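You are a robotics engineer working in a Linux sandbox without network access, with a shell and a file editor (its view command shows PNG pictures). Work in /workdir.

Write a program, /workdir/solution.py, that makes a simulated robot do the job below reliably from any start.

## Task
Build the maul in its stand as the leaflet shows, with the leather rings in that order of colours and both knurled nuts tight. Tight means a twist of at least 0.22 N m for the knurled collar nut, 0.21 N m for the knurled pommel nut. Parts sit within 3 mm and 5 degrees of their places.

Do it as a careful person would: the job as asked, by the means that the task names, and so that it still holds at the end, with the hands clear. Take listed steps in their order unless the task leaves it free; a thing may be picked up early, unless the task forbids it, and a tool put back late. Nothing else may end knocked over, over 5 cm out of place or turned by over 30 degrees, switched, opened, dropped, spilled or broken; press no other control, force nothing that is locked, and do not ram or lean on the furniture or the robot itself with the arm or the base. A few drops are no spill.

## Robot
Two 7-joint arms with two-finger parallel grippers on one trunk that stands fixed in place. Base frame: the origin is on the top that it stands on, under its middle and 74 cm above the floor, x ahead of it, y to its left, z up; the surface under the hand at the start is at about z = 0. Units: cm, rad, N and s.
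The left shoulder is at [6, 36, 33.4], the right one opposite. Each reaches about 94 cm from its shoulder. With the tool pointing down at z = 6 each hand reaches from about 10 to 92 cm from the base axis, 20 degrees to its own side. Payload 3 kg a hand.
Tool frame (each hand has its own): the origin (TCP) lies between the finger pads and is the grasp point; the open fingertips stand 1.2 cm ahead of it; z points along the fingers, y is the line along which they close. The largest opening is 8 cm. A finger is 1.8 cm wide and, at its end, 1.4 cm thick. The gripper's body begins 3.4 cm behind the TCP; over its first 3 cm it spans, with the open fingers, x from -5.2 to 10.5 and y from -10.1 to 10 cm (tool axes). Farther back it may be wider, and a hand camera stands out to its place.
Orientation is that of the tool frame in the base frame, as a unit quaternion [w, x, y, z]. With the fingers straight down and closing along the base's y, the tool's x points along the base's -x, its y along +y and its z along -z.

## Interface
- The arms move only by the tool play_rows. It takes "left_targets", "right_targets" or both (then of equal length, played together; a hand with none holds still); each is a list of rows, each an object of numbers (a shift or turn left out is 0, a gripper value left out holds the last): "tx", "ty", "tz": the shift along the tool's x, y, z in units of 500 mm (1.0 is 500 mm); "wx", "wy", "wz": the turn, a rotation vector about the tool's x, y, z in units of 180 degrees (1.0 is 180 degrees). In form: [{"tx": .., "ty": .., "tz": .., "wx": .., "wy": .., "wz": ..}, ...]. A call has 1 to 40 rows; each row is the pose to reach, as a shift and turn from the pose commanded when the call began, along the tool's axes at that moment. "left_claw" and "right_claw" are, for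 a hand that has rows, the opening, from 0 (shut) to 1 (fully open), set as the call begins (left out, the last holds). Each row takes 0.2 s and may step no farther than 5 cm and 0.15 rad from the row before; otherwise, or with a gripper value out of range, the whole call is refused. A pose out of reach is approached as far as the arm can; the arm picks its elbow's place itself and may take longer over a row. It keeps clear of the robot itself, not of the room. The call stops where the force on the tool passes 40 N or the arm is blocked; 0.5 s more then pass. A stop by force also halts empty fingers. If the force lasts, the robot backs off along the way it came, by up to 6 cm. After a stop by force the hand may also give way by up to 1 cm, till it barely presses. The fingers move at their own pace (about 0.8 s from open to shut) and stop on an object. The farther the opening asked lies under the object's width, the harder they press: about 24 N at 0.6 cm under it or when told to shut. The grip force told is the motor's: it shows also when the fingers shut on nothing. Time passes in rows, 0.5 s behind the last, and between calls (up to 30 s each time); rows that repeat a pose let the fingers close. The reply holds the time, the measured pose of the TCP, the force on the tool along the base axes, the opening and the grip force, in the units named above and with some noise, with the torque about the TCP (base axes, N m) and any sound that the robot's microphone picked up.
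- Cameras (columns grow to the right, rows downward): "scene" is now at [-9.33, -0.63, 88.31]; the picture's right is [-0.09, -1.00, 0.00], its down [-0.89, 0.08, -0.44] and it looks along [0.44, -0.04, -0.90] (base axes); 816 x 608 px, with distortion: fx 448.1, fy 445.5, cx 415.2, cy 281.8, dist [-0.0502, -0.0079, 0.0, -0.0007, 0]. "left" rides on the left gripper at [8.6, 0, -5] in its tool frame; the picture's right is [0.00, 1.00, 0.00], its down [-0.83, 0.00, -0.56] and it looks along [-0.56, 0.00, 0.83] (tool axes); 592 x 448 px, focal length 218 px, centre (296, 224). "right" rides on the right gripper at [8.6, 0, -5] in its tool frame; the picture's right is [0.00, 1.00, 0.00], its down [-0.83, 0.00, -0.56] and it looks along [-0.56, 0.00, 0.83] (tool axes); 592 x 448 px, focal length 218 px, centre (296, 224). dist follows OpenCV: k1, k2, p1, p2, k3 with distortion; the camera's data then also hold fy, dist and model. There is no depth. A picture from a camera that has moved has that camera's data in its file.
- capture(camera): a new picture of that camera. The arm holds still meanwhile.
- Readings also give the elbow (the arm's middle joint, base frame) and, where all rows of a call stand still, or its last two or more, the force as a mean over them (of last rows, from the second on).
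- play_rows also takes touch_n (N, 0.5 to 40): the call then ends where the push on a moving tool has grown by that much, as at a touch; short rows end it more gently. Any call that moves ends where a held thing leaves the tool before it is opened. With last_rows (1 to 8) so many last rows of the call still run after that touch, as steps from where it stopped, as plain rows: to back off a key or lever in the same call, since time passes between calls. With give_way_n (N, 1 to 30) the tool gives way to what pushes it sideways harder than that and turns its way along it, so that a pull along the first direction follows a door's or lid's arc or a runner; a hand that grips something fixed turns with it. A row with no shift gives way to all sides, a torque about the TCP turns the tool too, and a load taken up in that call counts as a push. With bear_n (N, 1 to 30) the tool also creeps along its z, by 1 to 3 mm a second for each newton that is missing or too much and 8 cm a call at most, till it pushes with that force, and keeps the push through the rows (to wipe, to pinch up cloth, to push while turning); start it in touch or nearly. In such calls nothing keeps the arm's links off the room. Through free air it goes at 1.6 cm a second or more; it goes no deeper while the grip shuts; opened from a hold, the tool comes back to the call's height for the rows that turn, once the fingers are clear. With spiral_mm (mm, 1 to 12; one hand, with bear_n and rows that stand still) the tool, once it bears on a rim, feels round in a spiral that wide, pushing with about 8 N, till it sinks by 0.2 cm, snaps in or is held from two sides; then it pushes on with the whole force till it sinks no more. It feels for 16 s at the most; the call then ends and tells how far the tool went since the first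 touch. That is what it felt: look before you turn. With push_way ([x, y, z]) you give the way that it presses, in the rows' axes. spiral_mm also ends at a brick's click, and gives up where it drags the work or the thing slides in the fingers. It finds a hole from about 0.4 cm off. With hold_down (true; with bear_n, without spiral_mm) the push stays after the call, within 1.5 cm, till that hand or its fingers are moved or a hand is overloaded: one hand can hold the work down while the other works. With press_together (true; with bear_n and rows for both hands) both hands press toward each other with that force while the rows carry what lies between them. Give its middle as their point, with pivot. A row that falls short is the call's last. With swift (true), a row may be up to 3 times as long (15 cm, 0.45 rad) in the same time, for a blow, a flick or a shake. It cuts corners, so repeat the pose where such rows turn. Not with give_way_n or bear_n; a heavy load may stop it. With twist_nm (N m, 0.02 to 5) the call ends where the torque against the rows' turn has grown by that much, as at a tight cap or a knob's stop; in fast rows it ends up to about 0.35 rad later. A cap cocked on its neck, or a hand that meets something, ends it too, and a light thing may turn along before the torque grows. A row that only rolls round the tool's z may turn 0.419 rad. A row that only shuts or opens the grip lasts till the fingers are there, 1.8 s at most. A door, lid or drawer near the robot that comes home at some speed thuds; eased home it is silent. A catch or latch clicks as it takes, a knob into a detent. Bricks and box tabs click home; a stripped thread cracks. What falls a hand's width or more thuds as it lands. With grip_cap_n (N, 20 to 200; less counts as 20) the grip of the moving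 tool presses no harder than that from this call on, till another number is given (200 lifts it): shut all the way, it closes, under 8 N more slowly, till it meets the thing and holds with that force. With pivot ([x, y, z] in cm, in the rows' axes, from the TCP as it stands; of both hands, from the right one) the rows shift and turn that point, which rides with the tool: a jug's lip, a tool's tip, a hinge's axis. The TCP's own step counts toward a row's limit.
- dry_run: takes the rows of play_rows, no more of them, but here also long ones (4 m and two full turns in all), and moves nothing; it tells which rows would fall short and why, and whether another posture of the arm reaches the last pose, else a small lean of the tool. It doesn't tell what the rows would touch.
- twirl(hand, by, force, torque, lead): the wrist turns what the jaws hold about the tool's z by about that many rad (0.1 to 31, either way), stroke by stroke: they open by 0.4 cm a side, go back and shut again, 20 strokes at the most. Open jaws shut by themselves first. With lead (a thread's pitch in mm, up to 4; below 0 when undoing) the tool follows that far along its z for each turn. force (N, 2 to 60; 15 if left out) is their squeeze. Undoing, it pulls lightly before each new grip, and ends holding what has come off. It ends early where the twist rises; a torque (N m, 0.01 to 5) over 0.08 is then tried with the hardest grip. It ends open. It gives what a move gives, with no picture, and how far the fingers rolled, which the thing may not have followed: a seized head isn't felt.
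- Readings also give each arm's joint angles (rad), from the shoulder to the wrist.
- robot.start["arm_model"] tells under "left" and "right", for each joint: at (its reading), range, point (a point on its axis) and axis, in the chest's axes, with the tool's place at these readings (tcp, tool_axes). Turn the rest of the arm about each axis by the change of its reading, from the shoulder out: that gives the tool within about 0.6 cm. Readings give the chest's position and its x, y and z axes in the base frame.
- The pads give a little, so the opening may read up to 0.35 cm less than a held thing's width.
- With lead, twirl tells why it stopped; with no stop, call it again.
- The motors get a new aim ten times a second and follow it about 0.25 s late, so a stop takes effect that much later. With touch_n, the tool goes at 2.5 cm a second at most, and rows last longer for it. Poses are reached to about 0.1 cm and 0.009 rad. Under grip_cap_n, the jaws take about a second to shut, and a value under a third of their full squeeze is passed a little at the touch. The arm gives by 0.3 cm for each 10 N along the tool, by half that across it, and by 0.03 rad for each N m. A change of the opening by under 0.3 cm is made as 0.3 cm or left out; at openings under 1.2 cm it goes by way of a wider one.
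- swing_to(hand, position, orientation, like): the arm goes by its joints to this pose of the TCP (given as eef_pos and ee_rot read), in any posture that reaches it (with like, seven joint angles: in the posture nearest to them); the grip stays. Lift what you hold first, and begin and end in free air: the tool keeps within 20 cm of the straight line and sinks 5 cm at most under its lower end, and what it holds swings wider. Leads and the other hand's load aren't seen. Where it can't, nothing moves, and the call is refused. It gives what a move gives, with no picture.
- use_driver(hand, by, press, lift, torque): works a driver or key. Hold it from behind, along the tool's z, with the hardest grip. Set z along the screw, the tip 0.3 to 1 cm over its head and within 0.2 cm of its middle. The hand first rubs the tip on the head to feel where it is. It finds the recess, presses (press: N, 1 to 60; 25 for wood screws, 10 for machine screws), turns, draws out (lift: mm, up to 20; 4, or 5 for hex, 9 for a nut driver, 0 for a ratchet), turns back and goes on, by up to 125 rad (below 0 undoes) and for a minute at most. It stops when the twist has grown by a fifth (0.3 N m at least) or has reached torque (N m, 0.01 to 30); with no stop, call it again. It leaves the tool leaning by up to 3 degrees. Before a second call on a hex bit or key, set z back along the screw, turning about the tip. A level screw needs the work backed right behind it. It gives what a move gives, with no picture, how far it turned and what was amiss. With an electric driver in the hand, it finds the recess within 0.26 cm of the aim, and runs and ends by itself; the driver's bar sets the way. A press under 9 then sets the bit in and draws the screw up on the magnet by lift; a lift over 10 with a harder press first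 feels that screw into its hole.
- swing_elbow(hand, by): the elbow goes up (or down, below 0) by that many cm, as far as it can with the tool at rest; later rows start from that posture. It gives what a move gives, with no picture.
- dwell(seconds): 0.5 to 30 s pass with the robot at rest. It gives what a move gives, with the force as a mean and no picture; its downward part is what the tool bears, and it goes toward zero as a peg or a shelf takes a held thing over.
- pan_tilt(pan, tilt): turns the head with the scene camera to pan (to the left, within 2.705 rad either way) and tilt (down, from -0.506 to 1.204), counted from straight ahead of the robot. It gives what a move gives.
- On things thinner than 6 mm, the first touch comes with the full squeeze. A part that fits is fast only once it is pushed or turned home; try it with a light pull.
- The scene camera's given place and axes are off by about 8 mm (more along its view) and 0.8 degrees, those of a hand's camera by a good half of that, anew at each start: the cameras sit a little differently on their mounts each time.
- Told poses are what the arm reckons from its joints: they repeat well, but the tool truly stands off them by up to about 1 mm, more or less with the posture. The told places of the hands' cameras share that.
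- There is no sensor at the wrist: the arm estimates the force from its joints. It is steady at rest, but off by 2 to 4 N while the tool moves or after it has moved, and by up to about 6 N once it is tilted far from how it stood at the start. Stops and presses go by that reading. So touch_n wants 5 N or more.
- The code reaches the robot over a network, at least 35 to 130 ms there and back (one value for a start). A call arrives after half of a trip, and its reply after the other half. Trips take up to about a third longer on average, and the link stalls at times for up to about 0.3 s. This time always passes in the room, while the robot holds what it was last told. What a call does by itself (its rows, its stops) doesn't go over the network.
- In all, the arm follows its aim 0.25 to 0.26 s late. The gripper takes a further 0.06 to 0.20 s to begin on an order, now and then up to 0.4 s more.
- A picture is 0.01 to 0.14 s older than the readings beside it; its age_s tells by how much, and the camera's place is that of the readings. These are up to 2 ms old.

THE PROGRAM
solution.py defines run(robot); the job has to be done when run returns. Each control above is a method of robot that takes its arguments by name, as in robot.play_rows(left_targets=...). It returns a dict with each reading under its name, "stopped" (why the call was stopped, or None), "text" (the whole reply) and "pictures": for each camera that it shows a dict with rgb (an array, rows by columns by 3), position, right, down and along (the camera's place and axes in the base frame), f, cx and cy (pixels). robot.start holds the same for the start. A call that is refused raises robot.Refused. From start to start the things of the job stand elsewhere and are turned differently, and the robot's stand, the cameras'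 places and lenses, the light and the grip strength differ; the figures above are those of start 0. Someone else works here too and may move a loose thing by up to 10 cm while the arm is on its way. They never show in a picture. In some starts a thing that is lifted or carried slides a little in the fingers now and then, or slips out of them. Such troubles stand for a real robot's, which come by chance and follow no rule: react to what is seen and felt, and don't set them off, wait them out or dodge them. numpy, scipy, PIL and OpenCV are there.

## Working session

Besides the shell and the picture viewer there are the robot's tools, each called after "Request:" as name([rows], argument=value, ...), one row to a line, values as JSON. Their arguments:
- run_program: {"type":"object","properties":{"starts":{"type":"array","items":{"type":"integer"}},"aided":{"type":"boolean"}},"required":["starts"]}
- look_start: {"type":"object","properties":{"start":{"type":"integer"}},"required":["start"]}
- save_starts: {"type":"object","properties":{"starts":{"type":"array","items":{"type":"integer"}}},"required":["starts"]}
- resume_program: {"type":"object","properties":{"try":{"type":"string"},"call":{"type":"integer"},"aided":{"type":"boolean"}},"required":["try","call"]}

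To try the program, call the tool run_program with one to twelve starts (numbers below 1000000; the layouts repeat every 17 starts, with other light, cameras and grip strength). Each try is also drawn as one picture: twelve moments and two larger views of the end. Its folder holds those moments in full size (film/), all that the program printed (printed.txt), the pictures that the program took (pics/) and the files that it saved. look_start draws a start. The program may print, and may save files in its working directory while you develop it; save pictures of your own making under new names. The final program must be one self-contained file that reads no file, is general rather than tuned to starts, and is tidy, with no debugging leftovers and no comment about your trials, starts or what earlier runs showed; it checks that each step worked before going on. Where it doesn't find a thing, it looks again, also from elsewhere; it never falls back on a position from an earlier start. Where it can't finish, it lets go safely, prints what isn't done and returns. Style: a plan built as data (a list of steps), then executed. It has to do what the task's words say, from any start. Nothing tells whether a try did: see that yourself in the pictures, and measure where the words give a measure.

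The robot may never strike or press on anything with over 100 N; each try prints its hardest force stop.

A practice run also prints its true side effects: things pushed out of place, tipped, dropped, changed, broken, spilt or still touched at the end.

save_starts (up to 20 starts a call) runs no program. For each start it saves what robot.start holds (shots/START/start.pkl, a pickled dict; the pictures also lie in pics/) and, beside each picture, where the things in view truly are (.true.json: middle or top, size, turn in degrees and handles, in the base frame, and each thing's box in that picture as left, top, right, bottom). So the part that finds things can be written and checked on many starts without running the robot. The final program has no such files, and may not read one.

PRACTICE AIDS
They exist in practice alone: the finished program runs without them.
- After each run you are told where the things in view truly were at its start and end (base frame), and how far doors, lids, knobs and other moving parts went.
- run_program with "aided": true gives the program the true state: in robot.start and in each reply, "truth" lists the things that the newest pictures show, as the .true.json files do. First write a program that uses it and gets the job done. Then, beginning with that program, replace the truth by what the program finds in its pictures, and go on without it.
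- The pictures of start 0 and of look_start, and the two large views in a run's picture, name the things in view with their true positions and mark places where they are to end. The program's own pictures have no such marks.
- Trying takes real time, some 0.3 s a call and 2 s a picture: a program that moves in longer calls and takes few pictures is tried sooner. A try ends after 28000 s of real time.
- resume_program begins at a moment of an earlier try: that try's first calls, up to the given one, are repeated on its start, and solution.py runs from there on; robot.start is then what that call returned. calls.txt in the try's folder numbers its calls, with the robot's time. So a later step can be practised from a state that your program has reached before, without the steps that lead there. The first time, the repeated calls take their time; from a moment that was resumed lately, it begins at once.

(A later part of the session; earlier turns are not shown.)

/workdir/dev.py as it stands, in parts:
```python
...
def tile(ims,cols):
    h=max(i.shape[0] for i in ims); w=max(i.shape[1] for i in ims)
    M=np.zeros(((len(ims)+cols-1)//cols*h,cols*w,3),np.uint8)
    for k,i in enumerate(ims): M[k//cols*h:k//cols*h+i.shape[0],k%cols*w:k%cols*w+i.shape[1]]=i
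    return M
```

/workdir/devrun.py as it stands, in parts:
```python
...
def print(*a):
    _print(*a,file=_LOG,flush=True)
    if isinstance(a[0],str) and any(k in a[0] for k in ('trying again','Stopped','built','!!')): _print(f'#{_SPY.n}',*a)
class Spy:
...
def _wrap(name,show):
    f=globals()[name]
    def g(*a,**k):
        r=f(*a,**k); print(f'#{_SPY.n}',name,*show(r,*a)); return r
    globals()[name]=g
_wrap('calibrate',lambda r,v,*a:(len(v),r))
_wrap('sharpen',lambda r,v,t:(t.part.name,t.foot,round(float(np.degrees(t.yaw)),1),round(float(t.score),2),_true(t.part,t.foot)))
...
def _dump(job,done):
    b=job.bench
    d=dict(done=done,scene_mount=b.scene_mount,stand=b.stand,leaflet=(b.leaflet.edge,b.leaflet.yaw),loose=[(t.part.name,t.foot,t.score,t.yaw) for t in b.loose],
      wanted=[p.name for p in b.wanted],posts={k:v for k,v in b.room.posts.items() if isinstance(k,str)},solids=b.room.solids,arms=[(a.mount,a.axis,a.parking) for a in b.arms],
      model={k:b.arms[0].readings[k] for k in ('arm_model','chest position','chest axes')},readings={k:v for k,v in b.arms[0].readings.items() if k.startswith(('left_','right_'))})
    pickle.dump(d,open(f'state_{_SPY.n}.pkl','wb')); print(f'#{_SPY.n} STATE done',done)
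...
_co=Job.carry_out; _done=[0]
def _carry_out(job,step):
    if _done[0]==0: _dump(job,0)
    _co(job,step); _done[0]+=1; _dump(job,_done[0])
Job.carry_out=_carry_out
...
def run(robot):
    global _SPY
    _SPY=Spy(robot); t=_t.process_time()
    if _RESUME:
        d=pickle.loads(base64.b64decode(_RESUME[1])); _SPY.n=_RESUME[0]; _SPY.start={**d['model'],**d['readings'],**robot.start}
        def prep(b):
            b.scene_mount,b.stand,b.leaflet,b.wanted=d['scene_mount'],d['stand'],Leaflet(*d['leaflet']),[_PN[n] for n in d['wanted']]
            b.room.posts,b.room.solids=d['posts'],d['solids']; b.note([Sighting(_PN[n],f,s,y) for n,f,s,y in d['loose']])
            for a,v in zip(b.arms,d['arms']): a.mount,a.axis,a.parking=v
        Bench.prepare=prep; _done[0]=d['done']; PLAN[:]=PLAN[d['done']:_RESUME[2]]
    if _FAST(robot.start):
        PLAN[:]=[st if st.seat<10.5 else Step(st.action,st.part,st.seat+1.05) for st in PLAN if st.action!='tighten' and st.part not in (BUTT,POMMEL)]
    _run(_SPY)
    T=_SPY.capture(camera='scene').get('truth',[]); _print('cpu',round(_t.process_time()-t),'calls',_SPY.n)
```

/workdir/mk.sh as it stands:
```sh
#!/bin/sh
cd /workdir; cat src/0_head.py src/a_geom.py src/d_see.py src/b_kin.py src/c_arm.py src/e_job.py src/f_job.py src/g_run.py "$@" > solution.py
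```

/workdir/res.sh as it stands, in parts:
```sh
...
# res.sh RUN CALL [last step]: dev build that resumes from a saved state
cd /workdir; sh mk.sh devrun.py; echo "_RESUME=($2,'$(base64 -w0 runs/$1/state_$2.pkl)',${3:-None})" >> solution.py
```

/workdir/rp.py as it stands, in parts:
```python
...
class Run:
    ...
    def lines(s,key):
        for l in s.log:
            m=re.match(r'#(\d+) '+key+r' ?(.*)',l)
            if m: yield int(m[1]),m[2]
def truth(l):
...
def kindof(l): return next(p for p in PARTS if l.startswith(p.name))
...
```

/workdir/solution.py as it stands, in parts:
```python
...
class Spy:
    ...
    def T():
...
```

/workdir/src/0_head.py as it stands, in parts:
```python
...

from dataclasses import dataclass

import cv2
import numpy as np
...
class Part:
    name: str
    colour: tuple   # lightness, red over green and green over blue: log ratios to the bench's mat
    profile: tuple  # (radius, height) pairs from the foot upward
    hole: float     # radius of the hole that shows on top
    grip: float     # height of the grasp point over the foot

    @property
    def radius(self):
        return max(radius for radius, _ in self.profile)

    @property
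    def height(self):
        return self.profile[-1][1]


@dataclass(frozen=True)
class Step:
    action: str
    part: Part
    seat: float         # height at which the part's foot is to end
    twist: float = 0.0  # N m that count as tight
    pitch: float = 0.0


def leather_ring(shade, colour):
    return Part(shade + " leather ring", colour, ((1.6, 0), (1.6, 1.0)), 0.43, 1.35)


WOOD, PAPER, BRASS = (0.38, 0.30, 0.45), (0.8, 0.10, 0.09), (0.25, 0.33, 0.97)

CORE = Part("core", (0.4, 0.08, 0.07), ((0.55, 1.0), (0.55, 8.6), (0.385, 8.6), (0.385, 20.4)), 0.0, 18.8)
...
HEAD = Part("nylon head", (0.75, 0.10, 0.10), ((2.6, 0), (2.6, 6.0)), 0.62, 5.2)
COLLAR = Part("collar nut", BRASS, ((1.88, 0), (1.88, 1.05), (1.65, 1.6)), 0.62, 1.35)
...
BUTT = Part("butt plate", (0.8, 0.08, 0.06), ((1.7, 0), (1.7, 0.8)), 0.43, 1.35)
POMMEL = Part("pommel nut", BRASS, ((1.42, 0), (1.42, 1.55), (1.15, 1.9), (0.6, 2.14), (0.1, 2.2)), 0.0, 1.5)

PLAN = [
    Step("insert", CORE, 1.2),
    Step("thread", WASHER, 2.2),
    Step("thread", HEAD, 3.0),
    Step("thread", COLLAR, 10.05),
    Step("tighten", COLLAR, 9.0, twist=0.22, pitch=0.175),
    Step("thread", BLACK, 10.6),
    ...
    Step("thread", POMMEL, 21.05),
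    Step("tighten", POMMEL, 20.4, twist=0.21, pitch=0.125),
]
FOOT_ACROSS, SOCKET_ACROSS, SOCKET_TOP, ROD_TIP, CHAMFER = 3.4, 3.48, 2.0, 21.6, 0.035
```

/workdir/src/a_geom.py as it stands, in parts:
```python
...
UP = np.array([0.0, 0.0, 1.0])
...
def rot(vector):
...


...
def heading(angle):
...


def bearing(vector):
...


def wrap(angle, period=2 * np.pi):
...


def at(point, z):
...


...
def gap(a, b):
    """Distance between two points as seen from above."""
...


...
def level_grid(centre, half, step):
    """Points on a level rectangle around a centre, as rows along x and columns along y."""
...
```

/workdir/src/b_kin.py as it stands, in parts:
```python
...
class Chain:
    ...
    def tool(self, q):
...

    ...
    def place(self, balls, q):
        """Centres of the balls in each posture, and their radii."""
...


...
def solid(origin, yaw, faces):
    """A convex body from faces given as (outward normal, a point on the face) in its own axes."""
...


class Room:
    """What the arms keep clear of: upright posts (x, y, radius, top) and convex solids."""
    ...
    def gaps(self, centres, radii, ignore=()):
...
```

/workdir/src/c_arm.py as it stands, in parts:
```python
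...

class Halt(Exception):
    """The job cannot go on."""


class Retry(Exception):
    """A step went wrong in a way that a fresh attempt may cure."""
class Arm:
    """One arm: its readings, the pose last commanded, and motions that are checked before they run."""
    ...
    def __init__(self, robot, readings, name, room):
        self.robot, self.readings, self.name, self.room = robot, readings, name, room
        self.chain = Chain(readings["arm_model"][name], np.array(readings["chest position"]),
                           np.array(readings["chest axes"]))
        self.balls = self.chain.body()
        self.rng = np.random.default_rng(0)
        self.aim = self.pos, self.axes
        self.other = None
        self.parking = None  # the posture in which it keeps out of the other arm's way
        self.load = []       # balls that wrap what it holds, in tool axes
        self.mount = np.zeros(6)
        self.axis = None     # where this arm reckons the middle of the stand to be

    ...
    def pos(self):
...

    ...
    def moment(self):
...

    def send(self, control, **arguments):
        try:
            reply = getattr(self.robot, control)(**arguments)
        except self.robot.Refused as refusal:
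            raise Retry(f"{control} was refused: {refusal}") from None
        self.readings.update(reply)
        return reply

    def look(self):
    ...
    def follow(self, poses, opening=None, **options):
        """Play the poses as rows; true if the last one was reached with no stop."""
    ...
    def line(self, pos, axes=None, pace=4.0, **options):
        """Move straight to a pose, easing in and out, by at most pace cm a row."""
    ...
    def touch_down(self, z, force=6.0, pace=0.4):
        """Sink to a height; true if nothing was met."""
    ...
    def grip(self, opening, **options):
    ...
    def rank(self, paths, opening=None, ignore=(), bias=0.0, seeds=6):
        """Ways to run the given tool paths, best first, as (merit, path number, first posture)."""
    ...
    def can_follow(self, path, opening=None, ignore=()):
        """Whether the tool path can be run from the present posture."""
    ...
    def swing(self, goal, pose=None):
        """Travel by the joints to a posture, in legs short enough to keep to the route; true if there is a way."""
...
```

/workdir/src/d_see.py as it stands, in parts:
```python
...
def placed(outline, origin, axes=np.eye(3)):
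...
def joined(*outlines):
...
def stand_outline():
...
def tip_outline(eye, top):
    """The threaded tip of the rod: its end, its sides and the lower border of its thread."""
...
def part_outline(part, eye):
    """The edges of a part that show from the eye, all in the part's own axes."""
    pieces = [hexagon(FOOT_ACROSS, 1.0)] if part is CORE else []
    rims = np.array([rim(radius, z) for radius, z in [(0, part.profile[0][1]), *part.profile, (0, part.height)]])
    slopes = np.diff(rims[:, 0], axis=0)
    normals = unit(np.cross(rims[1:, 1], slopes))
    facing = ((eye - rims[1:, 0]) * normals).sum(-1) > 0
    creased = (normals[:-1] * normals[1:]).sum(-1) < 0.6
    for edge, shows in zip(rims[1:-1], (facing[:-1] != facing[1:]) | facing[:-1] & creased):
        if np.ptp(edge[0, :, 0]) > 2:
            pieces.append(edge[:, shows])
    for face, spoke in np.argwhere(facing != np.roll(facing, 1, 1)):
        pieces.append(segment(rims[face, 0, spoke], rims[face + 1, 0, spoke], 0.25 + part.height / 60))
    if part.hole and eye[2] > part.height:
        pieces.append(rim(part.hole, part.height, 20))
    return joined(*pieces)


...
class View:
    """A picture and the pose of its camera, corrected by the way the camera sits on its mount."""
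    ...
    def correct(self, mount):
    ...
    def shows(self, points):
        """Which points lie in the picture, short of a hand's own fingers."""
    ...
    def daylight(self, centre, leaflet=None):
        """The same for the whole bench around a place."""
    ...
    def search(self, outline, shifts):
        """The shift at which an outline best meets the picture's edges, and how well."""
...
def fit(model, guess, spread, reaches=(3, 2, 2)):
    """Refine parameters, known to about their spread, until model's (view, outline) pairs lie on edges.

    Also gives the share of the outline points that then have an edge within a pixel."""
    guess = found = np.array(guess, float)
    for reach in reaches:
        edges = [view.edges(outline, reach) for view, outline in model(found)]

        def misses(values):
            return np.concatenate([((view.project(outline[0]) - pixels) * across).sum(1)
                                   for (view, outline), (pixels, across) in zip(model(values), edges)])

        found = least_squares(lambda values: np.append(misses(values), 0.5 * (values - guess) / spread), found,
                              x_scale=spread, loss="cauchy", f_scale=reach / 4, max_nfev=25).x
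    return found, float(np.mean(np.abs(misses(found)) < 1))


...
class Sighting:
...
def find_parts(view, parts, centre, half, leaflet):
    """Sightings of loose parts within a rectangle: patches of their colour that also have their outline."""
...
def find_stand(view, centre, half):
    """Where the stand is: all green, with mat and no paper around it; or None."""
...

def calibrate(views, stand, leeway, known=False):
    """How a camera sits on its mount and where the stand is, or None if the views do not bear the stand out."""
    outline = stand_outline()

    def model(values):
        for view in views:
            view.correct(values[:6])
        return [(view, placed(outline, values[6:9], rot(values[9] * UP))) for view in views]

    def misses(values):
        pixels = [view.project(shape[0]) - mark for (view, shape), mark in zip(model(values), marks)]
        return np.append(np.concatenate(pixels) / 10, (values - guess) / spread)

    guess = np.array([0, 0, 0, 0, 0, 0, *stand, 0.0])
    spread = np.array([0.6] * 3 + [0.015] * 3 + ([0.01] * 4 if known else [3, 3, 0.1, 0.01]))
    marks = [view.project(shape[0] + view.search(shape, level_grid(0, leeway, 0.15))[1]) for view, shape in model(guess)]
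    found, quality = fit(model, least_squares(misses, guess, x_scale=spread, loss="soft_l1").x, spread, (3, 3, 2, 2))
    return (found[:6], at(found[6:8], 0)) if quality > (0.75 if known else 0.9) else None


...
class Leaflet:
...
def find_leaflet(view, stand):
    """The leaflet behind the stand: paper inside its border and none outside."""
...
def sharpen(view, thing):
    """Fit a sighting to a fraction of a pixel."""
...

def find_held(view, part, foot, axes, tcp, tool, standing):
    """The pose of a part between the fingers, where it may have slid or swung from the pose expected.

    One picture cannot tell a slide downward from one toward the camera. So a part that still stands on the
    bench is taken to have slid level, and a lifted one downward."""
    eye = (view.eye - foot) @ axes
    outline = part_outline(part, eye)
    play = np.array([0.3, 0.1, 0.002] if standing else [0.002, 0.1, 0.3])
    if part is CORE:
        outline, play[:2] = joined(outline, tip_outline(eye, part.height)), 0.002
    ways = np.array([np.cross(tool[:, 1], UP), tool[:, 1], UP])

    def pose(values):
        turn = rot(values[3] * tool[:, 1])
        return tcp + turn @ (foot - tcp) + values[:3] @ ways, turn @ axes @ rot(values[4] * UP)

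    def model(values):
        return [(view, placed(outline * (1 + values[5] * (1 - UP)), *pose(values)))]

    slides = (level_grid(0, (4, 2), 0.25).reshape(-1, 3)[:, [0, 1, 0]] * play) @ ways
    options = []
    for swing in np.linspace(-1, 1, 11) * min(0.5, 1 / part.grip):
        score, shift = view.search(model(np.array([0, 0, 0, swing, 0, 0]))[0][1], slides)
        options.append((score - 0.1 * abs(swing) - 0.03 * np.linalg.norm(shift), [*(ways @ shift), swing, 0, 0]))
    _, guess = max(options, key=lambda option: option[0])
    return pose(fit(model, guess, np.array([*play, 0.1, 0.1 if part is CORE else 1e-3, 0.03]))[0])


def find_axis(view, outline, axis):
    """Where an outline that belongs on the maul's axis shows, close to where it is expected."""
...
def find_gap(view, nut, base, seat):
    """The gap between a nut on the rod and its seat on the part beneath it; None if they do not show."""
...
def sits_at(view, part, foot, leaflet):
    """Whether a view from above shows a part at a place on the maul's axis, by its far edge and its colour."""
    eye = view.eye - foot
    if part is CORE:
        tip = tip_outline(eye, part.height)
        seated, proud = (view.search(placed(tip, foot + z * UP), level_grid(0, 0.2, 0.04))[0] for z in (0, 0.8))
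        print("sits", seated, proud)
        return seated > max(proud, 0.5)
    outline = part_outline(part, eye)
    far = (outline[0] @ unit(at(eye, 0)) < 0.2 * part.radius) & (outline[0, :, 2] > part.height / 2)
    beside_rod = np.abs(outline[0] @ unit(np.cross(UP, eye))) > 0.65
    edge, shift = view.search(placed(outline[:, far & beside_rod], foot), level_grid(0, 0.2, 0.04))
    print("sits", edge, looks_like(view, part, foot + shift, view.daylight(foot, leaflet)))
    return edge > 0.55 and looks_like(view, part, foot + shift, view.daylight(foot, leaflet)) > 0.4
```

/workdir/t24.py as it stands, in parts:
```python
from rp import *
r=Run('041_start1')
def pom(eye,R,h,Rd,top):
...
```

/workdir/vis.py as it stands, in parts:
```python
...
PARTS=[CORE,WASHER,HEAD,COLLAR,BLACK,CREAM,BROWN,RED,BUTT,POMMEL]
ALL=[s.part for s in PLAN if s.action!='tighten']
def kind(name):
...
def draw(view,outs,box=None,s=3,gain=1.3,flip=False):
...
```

```bash
cd /workdir && cp -r src src_ctx4 && python3 - <<'E'
import re
def sub(f,a,b,cnt=1):
    s=open(f).read(); assert s.count(a)>=1,(f,a); open(f,'w').write(s.replace(a,b) if cnt==0 else s.replace(a,b,cnt))
H='src/0_head.py'
sub(H,'''    action: str
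    part: Part
    seat: float         # height at which the part's foot is to end
    twist: float = 0.0  # N m that count as tight
    pitch: float = 0.0
''','''    action: str
    part: Part = None
    seat: float = 0.0   # height at which the part's foot is to end
    twist: float = 0.0  # N m that count as tight
    pitch: float = 0.0

    @property
    def adds_part(self):
        return self.action in ("insert", "thread")

    def __str__(self):
        return self.action.replace("_", " ") + (f" ({self.part.name})" if self.part else "")
''')
sub(H,'''POMMEL = Part("pommel nut", BRASS, ((1.42, 0), (1.42, 1.55), (1.15, 1.9), (0.6, 2.14), (0.1, 2.2)), 0.0, 1.5)''',
'''POMMEL = Part("pommel nut", BRASS, ((1.4, 0), (1.4, 1.6), (1.35, 1.77), (1.21, 1.91), (1.01, 2.02), (0.3, 2.2)), 0.0, 1.5)''')
sub(H,'''PLAN = [
''','''PLAN = [
    Step("look_around"),
    Step("make_room"),
''')
sub(H,'Step("tighten", COLLAR','Step("tighten_from_the_side", COLLAR')
sub(H,'Step("tighten", POMMEL','Step("tighten_from_above", POMMEL')
D='src/d_see.py'
sub(D,'''    if part.hole and eye[2] > part.height:''','''    if part is POMMEL:
        pieces.append(rims[2][:, facing[1]])
    if part.hole and eye[2] > part.height:''')
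sub(D,'''        found = least_squares(lambda values: np.append(misses(values), 0.5 * (values - guess) / spread), found,
                              x_scale=spread, loss="cauchy", f_scale=reach / 4, max_nfev=25).x
''','''        def costs(values):
            off = misses(values) * 4 / reach
            return np.append(reach / 4 * np.sign(off) * np.log1p(off ** 2) ** 0.5, 0.5 * (values - guess) / spread)

        found = least_squares(costs, found, x_scale=spread, max_nfev=25).x
''')
sub(D,'''def calibrate(views, stand, leeway, known=False):
    """How a camera sits on its mount and where the stand is, or None if the views do not bear the stand out."""''',
'''def calibrate(views, mount, stand, leeway, known=False):
    """How a camera sits on its mount, where the stand is, and how well the views bear that out."""''')
sub(D,'''guess = np.array([0, 0, 0, 0, 0, 0, *stand, 0.0])''','''guess = np.array([*mount, *stand, 0.0])''')
sub(D,'''[3, 3, 0.1, 0.01]))''','''[3, 3, 0.01, 0.01]))''')
sub(D,'''    return (found[:6], at(found[6:8], 0)) if quality > (0.75 if known else 0.9) else None''','''    return found[:6], at(found[6:8], 0), quality''')
sub(D,'''    return pose(fit(model, guess, np.array([*play, 0.1, 0.1 if part is CORE else 1e-3, 0.03]))[0])''',
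'''    return pose(fit(model, guess, np.array([*play, 0.1, 0.01 if part is CORE else 1e-3, 0.03]))[0])''')
C='src/c_arm.py'
sub(C,'''        self.mount = np.zeros(6)
''','''        self.views = []      # its camera's views of the stand
        self.mount = np.zeros(6)
''')
E
cat > src/e_job.py <<'E'

# ---------------------------------------------------------------- the bench

YAWS = np.radians(np.arange(0, 360, 15))
MAUL = ("rod", "handle", "head")


def box(origin, low, high):
    return solid(origin, 0, [(sign * axis, corner) for sign, corner in ((-1, low), (1, high)) for axis in np.eye(3)])


def board(edge, yaw, right, left):
    """A leaflet that leans back from its lower edge, with all that lies behind it."""
    return solid(edge, yaw, [((-0.866, 0, 0.5), (-0.8, 0, 0)), (UP, 27.3 * UP),
                             ((0, -1, 0), (0, right, 0)), ((0, 1, 0), (0, left, 0))])


def grasp_paths(part, foot, tilts, standoff):
    """Straight approaches to an upright part from all around, for each tilt of the hand."""
    paths = []
    for tilt in tilts:
        grasp = at(foot, max(part.grip, 1.2 * np.cos(tilt) + 0.9 * abs(np.sin(tilt)) + 0.13))
        for axes in (tool_axes(yaw, tilt) for yaw in YAWS):
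            paths.append([(grasp - back * axes[:, 2], axes) for back in (standoff, 7.5, 4.5, 2, 0)])
    return paths


class Bench:
    """What is known of the stand, the loose parts and the room, and the ways of finding out."""

    def __init__(self, robot):
        self.room = Room()
        readings = dict(robot.start)
        self.arms = left, right = [Arm(robot, readings, name, self.room) for name in ("left", "right")]
        left.other, right.other = right, left
        self.builders = []  # the arms that can work over the stand
        self.scene_mount = np.zeros(6)
        self.stand = self.leaflet = None
        self.loose = []
        self.mistaken = []  # places where a closer look showed no part
        self.wanted = [step.part for step in PLAN if step.adds_part]
        self.room.posts["mast foot"] = (0, 0, 5.4, 5.2)
        self.room.solids["mast bracket"] = box((0, 0), (-10, -2.8, 0), (7.4, 2.8, 11))
        self.room.solids["mast"] = solid((0, 0), 0, [((1, 0, 0.2), (2, 0, 11)), ((-1, 0, -0.2), (-2.5, 0, 11)),
                                                     ((0, 1, 0), (0, 2.3, 0)), ((0, -1, 0), (0, -2.3, 0))])

    # Choosing and moving an arm

    def park(self, arm):
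        """Turn an arm as far away from the bench as the walls allow."""
        if arm.is_parked:
            return
        places = [(turn * np.sign(arm.chain.shoulder[1]), reach) for turn in np.linspace(0, 2, 9) for reach in (42, 58)]
        poses = [(at(arm.chain.shoulder + reach * heading(turn), 42), tool_axes(turn)) for turn, reach in places]
        bias = np.abs(places) @ [2, 0.05]
        for _, number, posture in arm.rank([[pose] for pose in poses], bias=bias, seeds=1)[:4]:
            if arm.swing(posture, poses[number]):
                break
        arm.parking = arm.joints

    def take_up(self, options, opening=None, ignore=()):
        """Bring a hand to the start of the best tool path that it can really follow.

        Options are (arm, paths, bias); the answer is the arm and the path's number, or None."""
        ranked = [(merit - 0.3 * arm.is_parked, arm, paths[number], number, posture) for arm, paths, bias in options
                  for merit, number, posture in arm.rank(paths, opening, ignore, bias)]
        tried = []
        for _, arm, path, number, posture in sorted(ranked, key=lambda option: -option[0]):
            if len(tried) < 5 and all(np.abs(posture - other).max() > 0.4 for other in tried):
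                tried.append(posture)
                self.park(arm.other)
                if arm.swing(posture, path[0]) and (len(path) == 1 or arm.can_follow(path, opening, ignore)):
                    return arm, number
        return None

    def look_down_on(self, spot, arms, yaws=YAWS[::2]):
        """A hand camera's view of a spot on the bench, or None if no hand gets there."""
        paths = [[(at(spot - back * heading(yaw), 29.5), tool_axes(yaw))] for yaw in yaws for back in (7, 1, 15, -4)]
        chosen = self.take_up([(arm, paths, np.tile([1, 0.5, 0, -0.5], len(yaws))) for arm in arms])
        return chosen and chosen[0].look()

    # Getting to know the room

    def scene_view(self, spot):
        """The head camera's view toward a spot, with both arms out of the way."""
        for arm in self.arms:
            self.park(arm)
        arm.send("pan_tilt", pan=bearing(spot - [-10, 0, 0]), tilt=1.1)
        return View(arm.send("capture", camera="scene")["pictures"]["scene"], self.scene_mount)

    def set_walls(self, ahead, right):
        self.room.solids["wall ahead"] = solid((ahead, 0), 0, [((-1, 0, 0), (0, 0, 0))])
        self.room.solids["wall on the right"] = solid((0, right), 0, [((0, 1, 0), (0, 0, 0))])

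    def prepare(self):
        """Find the stand, calibrate all cameras on it, and map the bench."""
        for arm in self.arms:
            arm.reach(at(arm.pos, max(arm.pos[2], 36)), opening=8)
        extent = np.concatenate([arm.chain.place(arm.balls, arm.joints)[0] for arm in self.arms])
        self.set_walls(max(58, extent[:, 0].max() + 6), min(-68, extent[:, 1].min() - 6))
        self.room.solids["unseen parts"] = box((0, 0), (-10, -200, 0), (200, 200, 22))
        self.room.solids["leaflet"] = box((0, 0), (46, -200, 0), (200, 200, 27.3))
        for side in (10, 40, -20):
            spot = np.array([32.0, side, 0])
            seen = find_stand(self.scene_view(spot), spot, (25, 60))
            if self.calibrate_from_afar(self.arms[0], spot if seen is None else seen):
                break
        else:
            raise Retry("the stand was not found")
        self.stand = self.arms[0].axis
        self.set_walls(self.stand[0] + 36.5, self.stand[1] - 109)
        self.room.solids["stand"] = box(self.stand, (-3.4, -5.8, 0), (3.4, 5.8, SOCKET_TOP))
        self.room.solids["next leaflet"] = board(self.stand + [14.5, 0, 0], 0, -200, -52)
        self.arms[1].parking = None
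        self.calibrate_from_afar(self.arms[1], self.stand)
        scene = self.scene_view(self.stand)
        mount, _, quality = calibrate([scene], self.scene_mount, self.stand, 8.0, known=True)
        self.scene_mount = mount if quality > 0.75 else self.scene_mount
        scene.correct(self.scene_mount)
        self.leaflet = next(filter(None, (find_leaflet(view, self.stand) for view in [scene, *self.arms[0].views])), None)
        if self.leaflet is None:
            raise Retry("the leaflet was not found")
        self.room.solids["leaflet"] = board(self.leaflet.edge, self.leaflet.yaw, -22, 22)
        self.survey(self.wanted, scene)
        del self.room.solids["unseen parts"]
        self.builders = [arm for arm in self.hands[::-1] if self.calibrate_from_close(arm)]
        if not self.builders:
            raise Retry("no hand gets a close view of the stand")

    @property
    def hands(self):
        """The arms whose cameras are calibrated."""
        return [arm for arm in self.arms if arm.axis is not None]

    def calibrate_from_afar(self, arm, guess):
        """View the stand from all sides; its place and the camera's mount both follow from the views."""
        facing, arm.views = bearing(guess - arm.chain.shoulder), []
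        for turn, aside in ((0, 0), (1.5, 9), (3.0, -9), (-1.5, 9), (-0.5, -9)):
            yaws = facing + turn + np.array([-0.5, -0.25, 0, 0.25, 0.5])
            view = self.look_down_on(guess + aside * heading(facing + turn + np.pi / 2), [arm], yaws)
            if view and not arm.views:
                guess = find_stand(view, guess, 22)
                if guess is None:
                    return False
            if view and view.shows(placed(stand_outline(), guess)[0]).all():
                arm.views.append(view)
        return len(arm.views) > 1 and self.accept_calibration(arm, guess, 2.5, 0.9)

    def calibrate_from_close(self, arm):
        """Add views from as near as the work will be done; true if the arm can work over the stand."""
        yaws, count = YAWS, len(arm.views)
        for _ in range(2):
            paths = [[(at(arm.axis + 2 * heading(yaw), z), tool_axes(yaw)) for z in (28, 21, 14, 8)] for yaw in yaws]
            chosen = self.take_up([(arm, paths, 0)])
            if chosen:
                arm.reach(*paths[chosen[1]][-1])
                arm.views.append(arm.look())
                arm.reach(*paths[chosen[1]][0])
                yaws = yaws[chosen[1]] + np.pi + np.linspace(-1, 1, 9)
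        return len(arm.views) > count and self.accept_calibration(arm, arm.axis, 0.6, 0.75)

    @staticmethod
    def accept_calibration(arm, guess, leeway, least):
        mount, axis, quality = calibrate(arm.views, arm.mount, guess, leeway)
        if quality > least:
            arm.mount, arm.axis = mount, axis
        return quality > least

    # Keeping track of the parts

    def note_maul(self, top):
        """Keep the arms clear of the maul, whose stack has grown to a height; 0 for an empty stand."""
        for name, radius, height in zip(MAUL, (0.7, 1.95, 2.7), (ROD_TIP * (top > 0), top, min(top, 9))):
            self.room.posts[name] = (*self.stand[:2], radius, height)

    def note(self, things):
        self.loose = things
        self.room.posts = {name: post for name, post in self.room.posts.items() if isinstance(name, str)}
        for thing in things:
            self.room.posts[thing] = (*thing.foot[:2], thing.part.radius + 0.15, thing.part.height)

    def forget(self, thing):
        self.note([other for other in self.loose if other is not thing])

    def scan(self, view, centre, half):
        """Note the parts that a view shows around a place, and give them."""
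        close = np.linalg.norm(view.eye - centre) < 30
        seen = [thing for thing in find_parts(view, dict.fromkeys(self.wanted), centre, half, self.leaflet)
                if (np.abs(thing.foot - self.stand)[:2] > [4.3, 6.7]).any()
                and (close or all(gap(thing.foot, place) > 1.5 for place in self.mistaken))]
        self.note(seen + [old for old in self.loose if all(gap(old.foot, new.foot) > 3 for new in seen)])
        return seen

    def missing(self, parts):
        return any(parts.count(part) > sum(thing.part is part for thing in self.loose) for part in parts)

    def survey(self, parts, scene=None):
        """Look for parts all over the bench: from the head, and where that fails from the hands."""
        self.scan(scene or self.scene_view(self.stand), self.stand + [-1, -3, 0], (38, 46))
        for spot in self.stand + [(x, y, 0) for x in (-20, 0, 18) for y in (28, 0, -28)]:
            if not self.missing(parts):
                return
            view = self.look_down_on(spot, self.hands)
            if view:
                self.scan(view, spot, 20)

    def locate(self, part):
        if self.missing([part]):
            self.survey([part])
        if self.missing([part]):
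            raise Retry(f"no {part.name} is to be seen")
        return max((thing for thing in self.loose if thing.part is part), key=lambda thing: thing.score)

    def is_handy(self, thing):
        """Whether a hand that builds could take a part from straight above."""
        paths = grasp_paths(thing.part, thing.foot, [0], 8)
        return any(arm.rank(paths, thing.part.opening, [thing]) for arm in self.builders)

    def will_be_hemmed_in(self, thing):
        """Whether the maul, by the time that a part is wanted, would keep the hands from it."""
        if gap(thing.foot, self.stand) > 12 or thing.part is CORE:
            return False
        self.note_maul(max(step.seat for step in PLAN if step.part is thing.part))
        handy = self.is_handy(thing)
        self.note_maul(0)
        return not handy

    def free_spots(self, part):
        """Places beside the stand with room to put a part down and take it again, the best first."""
        spots = level_grid(self.stand - 5 * heading(0), (12, 28), 4.0).reshape(-1, 3)
        room = self.room.gaps(spots[:, None] + UP, np.zeros(1))
        away = np.linalg.norm(spots - self.stand, axis=1)
        reach = np.min([np.linalg.norm((spots - arm.chain.shoulder)[:, :2], axis=1) for arm in self.arms], 0)
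        merit = np.minimum(room, 6) - 0.1 * np.abs(away - 15) + 0.2 * np.minimum(reach, 38)
        roomy = (spots[i] for i in np.argsort(-merit) if room[i] > part.radius + 2 and away[i] > 12)
        return list(islice((spot for spot in roomy if self.is_handy(Sighting(part, spot, 1.0))), 4))
E
python3 - <<'E'
def sub(f,a,b):
    s=open(f).read(); assert s.count(a)==1,(f,a,s.count(a)); open(f,'w').write(s.replace(a,b))
sub('/workdir/src/0_head.py','from dataclasses import dataclass\n','from dataclasses import dataclass\nfrom itertools import islice\n')
sub('/workdir/src/0_head.py','''        return self.profile[-1][1]
''','''        return self.profile[-1][1]

    @property
    def opening(self):
        """An opening of the fingers that clears it."""
        return max(2 * self.radius + 1.4, 3.5)
''')
sub('/workdir/src/c_arm.py','''    def send(self''','''    @property
    def is_parked(self):
        return self.parking is not None and np.abs(self.joints - self.parking).max() < 0.3

    def send(self''')
E
```

```text
(no output)
```

```bash
cd /workdir && cat > src/f_job.py <<'E'


# ---------------------------------------------------------------- the job

SEARCH = np.array([(0, 0), (0, 0), (1, 0), (-1, 0), (0, 1), (0, -1)])


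class Job:
    """Carries out the steps of the plan and recovers from what goes wrong."""

    def __init__(self, robot):
        self.bench = Bench(robot)
        self.arm = None      # the arm at work
        self.way_out = []    # poses that lead its hand back into free air
        self.held = None     # the part in its fingers, with its foot and axes in the tool's axes
        self.offered = None  # the last step whose part got as far as the stand

    # Holding a part

    def hold(self, part, foot, axes):
        arm = self.arm
        self.held = part, (foot - arm.pos) @ arm.axes, arm.axes.T @ axes
        heights = np.arange(min(part.height / 2, 1.5), part.height, 1.5)
        arm.load = [(*(self.held[1] + z * self.held[2][:, 2]), max(part.radius, 2.0 * (z < 2))) for z in heights]

    def let_go(self):
        self.arm.grip(self.held[0].opening)
        self.held, self.arm.load = None, []

    def holds(self, part):
        """Whether the fingers stand as far apart as the part is wide."""
        width = 2 * part.profile[-1 if part is CORE else 0][0]
        return -0.35 < self.arm.width - width < 0.2

    def check_hold(self):
        if not self.holds(self.held[0]):
            raise Retry(f"the {self.held[0].name} has slipped out of the fingers")

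    def inspect_hold(self, standing=False):
        """Look at the held part: the view, and the part's foot and axes as they now are."""
        arm, (part, foot, axes) = self.arm, self.held
        view = arm.look()
        self.check_hold()
        foot, axes = find_held(view, part, arm.pos + arm.axes @ foot, arm.axes @ axes, arm.pos, arm.axes, standing)
        self.hold(part, foot, axes)
        return view, foot, axes

    def back_out(self):
        while self.way_out:
            self.arm.line(*self.way_out.pop())

    def pick(self, thing):
        """Take a loose part off the bench; true if it is held so that it can go onto the maul."""
        bench, part = self.bench, thing.part
        for tilts, standoff in (([0], 13.5), ([0, 0.26, -0.26], 8), ([0.47, -0.52, -0.78], 8)):
            paths, bias = grasp_paths(part, thing.foot, tilts, standoff), -3 * np.repeat(np.abs(tilts), len(YAWS))
            options = [(arm, paths, bias + 6 * (arm in bench.builders)) for arm in bench.hands]
            chosen = bench.take_up(options, part.opening, [thing])
            if chosen:
                break
        else:
            raise Retry(f"no hand can get at the {part.name}")
        self.arm = arm = chosen[0]
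        path = paths[chosen[1]]
        for pose, half in ((path[0], 13), (path[2], 6)):
            arm.reach(*pose, opening=part.opening)
            seen = bench.scan(view := arm.look(), thing.foot, half)
            same = [other for other in seen if other.part is part and gap(other.foot, thing.foot) < 1.2]
            if not same:
                bench.forget(thing)
                bench.mistaken.append(thing.foot)
                raise Retry(f"the {part.name} is not where it was seen")
            thing = same[0]
            sharpen(view, thing)
            self.way_out = [path[0]]
            path = [(pos + at(thing.foot - path[-1][0], 0), axes) for pos, axes in path]
            if not arm.can_follow(path[2:], part.opening, [thing]):
                raise Retry(f"the way to the {part.name} is not clear")
        arm.reach(*path[2])
        self.way_out = [path[0]]
        if not arm.line(*path[-1], pace=0.5, touch_n=7):
            raise Retry(f"the fingers met something on their way to the {part.name}")
        arm.grip(0)
        if not self.holds(part):
            arm.grip(part.opening)
            raise Retry(f"the fingers missed the {part.name}")
        bench.forget(thing)
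        closing = arm.axes[:, 1]
        self.hold(part, thing.foot - closing * (closing @ (thing.foot - arm.pos)), rot(thing.yaw * UP))
        self.inspect_hold(standing=True)
        self.back_out()
        self.check_hold()
        return arm.axes[2, 2] < -0.99 and arm in bench.builders

    def put_down(self):
        """Set the held part down on a free spot, from where it can be taken afresh."""
        arm, bench = self.arm, self.bench
        _, foot, axes = self.inspect_hold()
        part = self.held[0]
        upright = rot(np.cross(axes[:, 2], UP)) @ arm.axes
        offset = upright @ self.held[1]
        ends = [(spot - rot(yaw * UP) @ offset, rot(yaw * UP) @ upright)
                for spot in bench.free_spots(part) for yaw in YAWS[::2]]
        paths = [[(pos + z * UP, axes) for z in (12, 6, 0.2)] for pos, axes in ends]
        chosen = paths and bench.take_up([(arm, paths, -0.1 * (np.arange(len(paths)) // 12))], part.opening)
        if not chosen:
            raise Retry(f"there is no place to put the {part.name} down")
        above, _, (pos, _) = paths[chosen[1]]
        self.way_out = [above]
        arm.reach(pos + 2 * UP)
        arm.touch_down(pos[2] - 0.6)
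        self.check_hold()
        thing = Sighting(part, at(arm.pos + arm.axes @ self.held[1], 0), 1.0)
        self.let_go()
        bench.note(bench.loose + [thing])
        self.back_out()
        return thing

    def fetch(self, part):
        """Get a part into a hand that points straight down, by way of a handier spot if need be."""
        if not (self.pick(self.bench.locate(part)) or self.pick(self.put_down())):
            raise Retry(f"the {part.name} cannot be taken from straight above")

    def bring(self, step, heights, yaws):
        """Carry the held part over the stand, to the first of the given heights of its foot."""
        arm, part, self.offered = self.arm, step.part, step
        paths = [[(at(arm.axis, z + part.grip), tool_axes(yaw)) for z in heights] for yaw in yaws]
        facing_leaflet = np.maximum(np.cos(yaws), 0)
        chosen = self.bench.take_up([(arm, paths, -facing_leaflet)], part.opening, [*MAUL, "stand"])
        if not chosen:
            raise Retry(f"the {arm.name} hand cannot bring the {part.name} over the stand")
        self.way_out = [paths[chosen[1]][0]]

    def lower(self, target, lowest, force):
        """Bring the held part's foot to a target and sink it toward a height; the height that it reaches."""
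        arm = self.arm
        arm.reach(target - arm.axes @ self.held[1])
        arm.touch_down(arm.aim[0][2] - target[2] + lowest, force)
        self.check_hold()
        return (arm.pos + arm.axes @ self.held[1])[2]

    def release(self, step):
        self.let_go()
        self.bench.note_maul(step.top)
        self.way_out = [(at(self.arm.pos, 26.5), self.arm.aim[1])]
        self.back_out()
        if not sits_at(self.arm.look(), step.part, at(self.arm.axis, step.seat), self.bench.leaflet):
            raise Retry(f"the {step.part.name} is not seen in its place")

    def is_done(self, step):
        """Whether a part that was last held near the stand is in its place after all, as seen from two sides."""
        self.bench.note_maul(step.top)
        for side in (np.pi / 2, -np.pi / 2):
            paths = [[(at(self.bench.stand, 27.5), tool_axes(side + turn))] for turn in np.linspace(-1.2, 1.2, 9)]
            arm, _ = self.bench.take_up([(arm, paths, 0) for arm in self.bench.builders]) or (None, None)
            if arm and sits_at(arm.look(), step.part, at(arm.axis, step.seat), self.bench.leaflet):
                return True
        self.offered = None
        return False

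    def close_in_on_nut(self, step, paths_for):
        """Bring an open hand to the start of a way to work a nut; the way's number, or None."""
        chosen = self.bench.take_up([(arm, paths_for(arm), 0) for arm in self.bench.builders], step.part.opening, MAUL)
        if chosen:
            self.arm = chosen[0]
            self.arm.grip(step.part.opening)
            return chosen[1]
        return None

    def measure_gap(self, step, base):
        """How high a nut stands over its seat, as seen from the nearest pose on the way out."""
        self.arm.reach(*self.way_out[-1])
        height = find_gap(self.arm.look(), step.part, base, at(self.arm.axis, step.seat))
        if height is None:
            raise Retry(f"the {step.part.name} is not seen on the rod")
        return height

    def judge_nut(self, step, base, firm):
        if self.measure_gap(step, base) > 0.12:
            raise Retry(f"the {step.part.name} has not come down to its seat")
        if not firm:
            print(f"The {step.part.name} is wrung with the hardest grip, but a twist of {step.twist} N m was not felt.")
        self.back_out()

    # The steps

    def look_around(self, step):
        self.bench.prepare()

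    def make_room(self, step):
        """Move aside the parts that lie too close to the stand."""
        for _ in self.bench.wanted:
            thing = next(filter(self.bench.will_be_hemmed_in, self.bench.loose), None)
            if thing is None:
                return
            self.pick(thing)
            self.put_down()

    def insert(self, step):
        """Stand the core's hexagonal foot in the socket."""
        def askew(axes):
            return wrap(bearing(axes[:, 0]) - np.pi / 2, np.pi / 3)

        self.fetch(step.part)
        self.bench.note_maul(0)
        self.bring(step, (11, 6, step.seat), np.arange(6) * np.pi / 3 - askew(tool_axes(0) @ self.held[2]))
        arm = self.arm
        view, foot, axes = self.inspect_hold()
        socket = find_axis(view, stand_outline(), arm.axis)
        for nudge in 0.09 * SEARCH:
            above = at(socket[:2] + nudge, SOCKET_TOP + 0.9)
            turn = rot(np.cross(axes[:, 2], UP) - askew(axes) * UP)
            arm.reach(above + turn @ (arm.aim[0] - foot), turn @ arm.aim[1])
            self.inspect_hold()
            if self.lower(above, step.seat - 0.3, 6) < step.seat + 0.35:
                return self.release(step)
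            arm.reach(arm.aim[0] + 1.2 * UP)
            _, foot, axes = self.inspect_hold()
        raise Retry("the core's foot does not enter the socket")

    def thread(self, step):
        """Pass a part over the tip of the rod, as far down as the hand can follow, and let it go."""
        part = step.part
        hover = ROD_TIP + 1.0 + (part.grip + 5) * part.radius / (8.6 - part.radius)
        lowest = max(step.seat - 0.2, ROD_TIP - 2.3 - part.grip)
        self.fetch(part)
        self.bring(step, (hover, ROD_TIP, lowest), YAWS)
        arm = self.arm
        for nudge in 0.15 * SEARCH:
            view, foot, axes = self.inspect_hold()
            if axes[2, 2] < np.cos(0.12) or gap(foot, arm.pos) > 0.6:
                raise Retry(f"the {part.name} has slid in the fingers")
            tip = find_axis(view, tip_outline(view.eye - arm.axis, ROD_TIP), arm.axis)
            if self.lower(at(tip[:2] + nudge, ROD_TIP + 0.6), lowest, 5) < max(ROD_TIP - 1, (ROD_TIP + step.seat) / 2):
                return self.release(step)
            arm.reach(*self.way_out[0])
        raise Retry(f"the {part.name} does not go over the rod")

    def tighten_from_the_side(self, step):
        """Run a nut with the rod through it down in long strokes, then wring it in short ones until it holds."""
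        part, lead, short = step.part, step.pitch / (2 * np.pi), 0.35

        def pose(arm, yaw, turn=0.0, out=0.0, rise=0.0):
            return at(arm.axis - out * heading(yaw), step.seat + 1.7 + rise - turn * lead), tool_axes(yaw - turn, 0.96)

        for span in (2.4, 1.6, 1.0):
            number = self.close_in_on_nut(step, lambda arm: [
                [pose(arm, yaw, 0, out, 3.5) for out in (9, 4.5, 0)]
                + [pose(arm, yaw, turn) for turn in np.linspace(0, span, 9)] for yaw in YAWS])
            if number is not None:
                break
        else:
            raise Retry(f"no hand can get at the {part.name} on the rod")
        arm, yaw = self.arm, YAWS[number]
        self.way_out = [arm.aim, pose(arm, yaw, rise=3.5)]

        def stroke(turn):
            """Grip, turn clockwise, open and come back; the twist that the nut held at the end of the turn."""
            arm.grip(0)
            gripped = self.holds(part)
            turns = np.linspace(0, turn, int(np.ceil(turn / 0.14)) + 1)
            if gripped:
                arm.follow([pose(arm, yaw, t) for t in [*turns[1:], turn]], twist_nm=0.9)
            loaded = arm.moment[2]
            arm.grip(part.opening)
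            if not gripped:
                raise Retry(f"the fingers missed the {part.name}")
            twist = loaded - arm.moment[2]
            print("stroke", round(turn, 2), "twist", round(twist, 2))  # DEV
            reached = wrap(yaw - bearing(arm.axes[:, 1]) + np.pi / 2 - turn / 2) + turn / 2
            arm.follow([pose(arm, yaw, t) for t in [*turns[turns < reached][::-1], 0.0]])
            return twist

        for _ in range(5):
            left = self.measure_gap(step, HEAD) / lead
            arm.reach(*pose(arm, yaw), pace=1.5)
            run = 0.95 * left - 0.8
            if left < 2 or any(stroke(run / np.ceil(run / span)) > step.twist for _ in np.arange(0, run, span)):
                break
        wrung = (stroke(short) for _ in np.arange(0, np.clip(left, 0, 4) + 4.2, short))
        firm = list(islice((twist for twist in wrung if twist > step.twist), 2))
        self.judge_nut(step, HEAD, firm)

    def tighten_from_above(self, step):
        """Twirl a cap nut down its thread until the wrist has twice felt more than the twist asked for."""
        part, lead, firm = step.part, step.pitch / (2 * np.pi), 0
        number = self.close_in_on_nut(step, lambda arm: [
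            [(at(arm.axis, step.seat + 5), tool_axes(yaw))]
            + [(at(arm.axis, step.seat + part.grip), tool_axes(yaw - turn)) for turn in np.linspace(0, 2.4, 5)]
            for yaw in YAWS])
        if number is None:
            raise Retry(f"no hand can get at the {part.name} on the rod")
        arm = self.arm
        self.way_out = [arm.aim]
        for _ in range(7):
            height = max(self.measure_gap(step, BUTT), 0)
            arm.reach(at(arm.axis, step.seat + height + part.grip), pace=1.5)
            try:
                reply = arm.send("twirl", hand=arm.name, by=min(height / lead + 3, 15), force=60,
                                 torque=step.twist + 0.06, lead=10 * step.pitch)
            finally:
                arm.aim = arm.pos, tool_axes(bearing(-arm.axes[:, 0]))
                self.way_out = [(at(arm.axis, step.seat + 5), arm.aim[1])]
            arm.grip(part.opening)
            firm += "twist" in (reply["stopped"] or "")
            if firm == 2:
                break
        self.judge_nut(step, BUTT, firm)

    # Running the plan

    def recover(self):
        """Get back to free air with empty fingers."""
        self.back_out()
        if self.held and self.holds(self.held[0]):
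            self.put_down()
        elif self.held:
            self.held, self.arm.load = None, []
            self.bench.survey([])

    def carry_out(self, step):
        """Try a step until it has worked; false if it keeps failing."""
        for _ in range(8):
            try:
                self.recover()
                if self.offered is not step or not self.is_done(step):
                    getattr(self, step.action)(step)
            except Retry as trouble:
                print(f"{trouble}; trying again")
                continue
            if step.adds_part:
                self.bench.wanted.remove(step.part)
            return True
        return False

    def finish(self):
        """Put down whatever is still held and take both hands away."""
        for _ in range(3):
            try:
                self.recover()
                for arm in self.bench.arms:
                    self.bench.park(arm)
                return
            except Retry as trouble:
                print(f"{trouble}; trying again")
E
cat > src/g_run.py <<'E'


def run(robot):
    job = Job(robot)
    undone = list(dropwhile(job.carry_out, PLAN))
    job.finish()
    print("Not done: " + ", ".join(map(str, undone)) if undone else "The maul is built.")
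E
python3 - <<'E'
def sub(f,a,b):
    s=open(f).read(); assert s.count(a)==1,(f,a,s.count(a)); open(f,'w').write(s.replace(a,b))
sub('src/0_head.py','import islice','import dropwhile, islice')
sub('src/0_head.py','''    def __str__''','''    @property
    def top(self):
        """How high the stack on the rod reaches after it."""
        return self.seat + (1.0 if self.part is CORE else self.part.height)

    def __str__''')
sub('src/c_arm.py','''class Halt(Exception):
    """The job cannot go on."""


''','')
sub('src/d_see.py','''        print("sits", seated, proud)\n''','''        print("sits", seated, proud)  # DEV\n''')
sub('src/d_see.py','''view.daylight(foot, leaflet)))\n    return''','''view.daylight(foot, leaflet)))  # DEV\n    return''')
R='devrun.py'
sub(R,"('trying again','Stopped','built','!!')","('trying again','Not done','built','!!','not felt')")
sub(R,"_wrap('calibrate',lambda r,v,*a:(len(v),r))","_wrap('calibrate',lambda r,v,*a:(len(v),r[0][:3],(r[0][3:]*1000).round(1),r[1],round(r[2],2)))")
sub(R,"""    if _done[0]==0: _dump(job,0)
    _co(job,step); _done[0]+=1; _dump(job,_done[0])""","""    if _RESUME and not job.bench.builders: job.bench.prepare()
    ok=_co(job,step); _done[0]+=1
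    if ok: _dump(job,_done[0])
    return ok""")
sub(R,"arms=[(a.mount,a.axis,a.parking) for a in b.arms],","arms=[(a.mount,a.axis,a.parking) for a in b.arms],builders=[a.name for a in b.builders],")
sub(R,"            for a,v in zip","            b.builders=[a for a in b.arms if a.name in d['builders']]\n            for a,v in zip")
sub(R,"if st.action!='tighten' and","if 'tighten' not in st.action and")
E
sed -i "s/if s.action!='tighten'\]/if s.adds_part]/" vis.py
cat > mk.sh <<'E'
#!/bin/sh
cd /workdir; cat src/0_head.py src/a_geom.py src/d_see.py src/b_kin.py src/c_arm.py src/e_job.py src/f_job.py src/g_run.py "$@" > solution.py
if [ $# -eq 0 ]; then sed -i '/# DEV$/d' solution.py; fi
E
sh mk.sh devrun.py; python3 -m pyflakes solution.py 2>&1 | head; python3 -c "import solution"; rm -f log.txt
cat > t26.py <<'E'
from rp import *
r=Run('041_start1')
prev=None
for n,l in r.lines('find_held'):
    p=kindof(l)
    if p not in (CORE,POMMEL): continue
    v=r.view(n); T=truth(l); st=T[3][0]<0.05
    if st:
        sh=[x for k,x in r.lines('sharpen') if k<n][-1]; f=np.array(eval(re.sub(r'(?<=[\d.])\s+(?=[-\d])',',',re.search(r'\[.*?\]',sh)[0]))); yaw=np.radians(float(sh.split(']')[1].split()[0]))
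        f=f-v.tool[:,1]*(v.tool[:,1]@(f-v.tcp)); prev=((f-v.tcp)@v.tool,v.tool.T@rot(yaw*UP))
    f,A=find_held(v,p,v.tcp+v.tool@prev[0],v.tool@prev[1],v.tcp,v.tool,st); prev=((f-v.tcp)@v.tool,v.tool.T@A)
    print(n,p.name[:4],prev[0],np.degrees(A[:,2]@v.tool)[:2].round(1),'yawerr',round(wrap(np.degrees(bearing(A[:,0]))-T[1],60),1) if p is CORE else '',T[2],round(f[2]-T[3][0],2))
E
python3 t26.py | awk 'NR%2==1'
```

```text
python3.13: No module named pyflakes
51 core [ 0.07  0.01 18.79] [-0.2 -0.2] yawerr 0.5 0.0 0.01
58 core [ 0.07  0.02 18.73] [-0.2 -0.2] yawerr 0.7 0.0 0.1
64 core [ 0.05  0.03 18.82] [-0.2 -0.2] yawerr 0.3 0.0 0.02
70 core [-0.21  0.05 19.44] [ 0.6 -0.2] yawerr 0.8 0.0 -0.57
76 core [-0.18  0.07 19.3 ] [ 0.5 -0.2] yawerr -0.2 1.0 -0.43
82 core [-0.24  0.08 19.4 ] [ 0.7 -0.2] yawerr -0.1 0.0 -0.56
88 core [-0.25  0.09 19.38] [ 0.7 -0.2] yawerr 0.1 0.0 -0.57
94 core [-0.24  0.1  19.36] [ 0.7 -0.2] yawerr 0.4 0.0 -0.56
120 core [ 0.08  0.01 18.96] [-0.3 -0.2] yawerr 0.3 0.0 -0.21
126 core [ 0.23  0.02 18.36] [-0.7 -0.2] yawerr 0.5 0.0 0.4
132 core [ 0.02  0.03 18.76] [-0.  -0.2] yawerr 0.5 0.0 -0.03
138 core [ 0.14  0.04 18.39] [-0.4 -0.2] yawerr -1.4 0.0 0.38
144 core [ 0.11  0.05 18.32] [-0.3 -0.2] yawerr -0.8 0.0 0.43
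150 core [-0.11  0.06 18.57] [ 0.4 -0.2] yawerr -1.3 0.0 0.19
156 core [-0.04  0.07 18.62] [ 0.1 -0.2] yawerr -2.3 0.0 0.13
180 core [ 0.1   0.01 18.79] [-0.3 -0.3] yawerr 2.7 0.0 -0.0
186 core [ 0.05  0.02 18.95] [-0.2 -0.3] yawerr 2.4 0.0 -0.12
192 core [ 0.02  0.03 18.95] [-0.1 -0.3] yawerr 2.1 0.0 -0.14
198 core [-0.1   0.05 19.18] [ 0.3 -0.3] yawerr 1.5 0.0 -0.42
696 pomm [0.02 0.04 1.59] [-0.2 -0. ] yawerr  0.0 -0.02
704 pomm [-0.03  0.03  1.58] [ 1.4 -0. ] yawerr  1.0 0.07
710 pomm [-0.04  0.04  1.57] [ 1.9 -0. ] yawerr  2.0 0.09
740 pomm [-0.03  0.04  1.52] [-0.2  0.2] yawerr  0.0 0.06
748 pomm [-0.1   0.04  1.49] [2.5 0.2] yawerr  3.0 0.1
775 pomm [-0.03  0.04  1.52] [-0.1  0.2] yawerr  0.0 0.0
784 pomm [-0.04  0.03  1.5 ] [0.4 0.2] yawerr  0.0 0.06
792 pomm [-0.07  0.03  1.47] [1.5 0.2] yawerr  1.0 0.08
798 pomm [-0.08  0.03  1.47] [1.8 0.2] yawerr  2.0 0.07
828 pomm [-0.01  0.03  1.53] [-0.1  0.2] yawerr  0.0 -0.0
836 pomm [-0.02  0.04  1.52] [0.2 0.2] yawerr  0.0 0.08
844 pomm [-0.03  0.04  1.52] [0.5 0.2] yawerr  0.0 0.01Traceback (most recent call last):
  File "<string>", line 1, in <module>
    import solution
  File "/workdir/solution.py", line 1545, in <module>
    _PN={p.name:p for p in [st.part for st in PLAN]}
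         ^^^^^^
AttributeError: 'NoneType' object has no attribute 'name'
```

```bash
cd /workdir && sed -i 's/for p in \[st.part for st in PLAN\]}/for p in [st.part for st in PLAN if st.part]}/' devrun.py && cat > t27.py <<'E'
exec(open('t26.py').read().replace("    print(n,","    if n in (51,56,70,126): ims.append(draw(v,[placed(joined(part_outline(p,(v.eye-f)@A),tip_outline((v.eye-f)@A,p.height)),f,A)],(246,150,346,400),4,1.5,True))\n    if n>126: break\n    if 0: print(n,").replace("prev=None","prev=None; ims=[]"))
cv2.imwrite('v/a.png',tile(ims,4))
E
python3 t27.py
```

```text
(no output)
```

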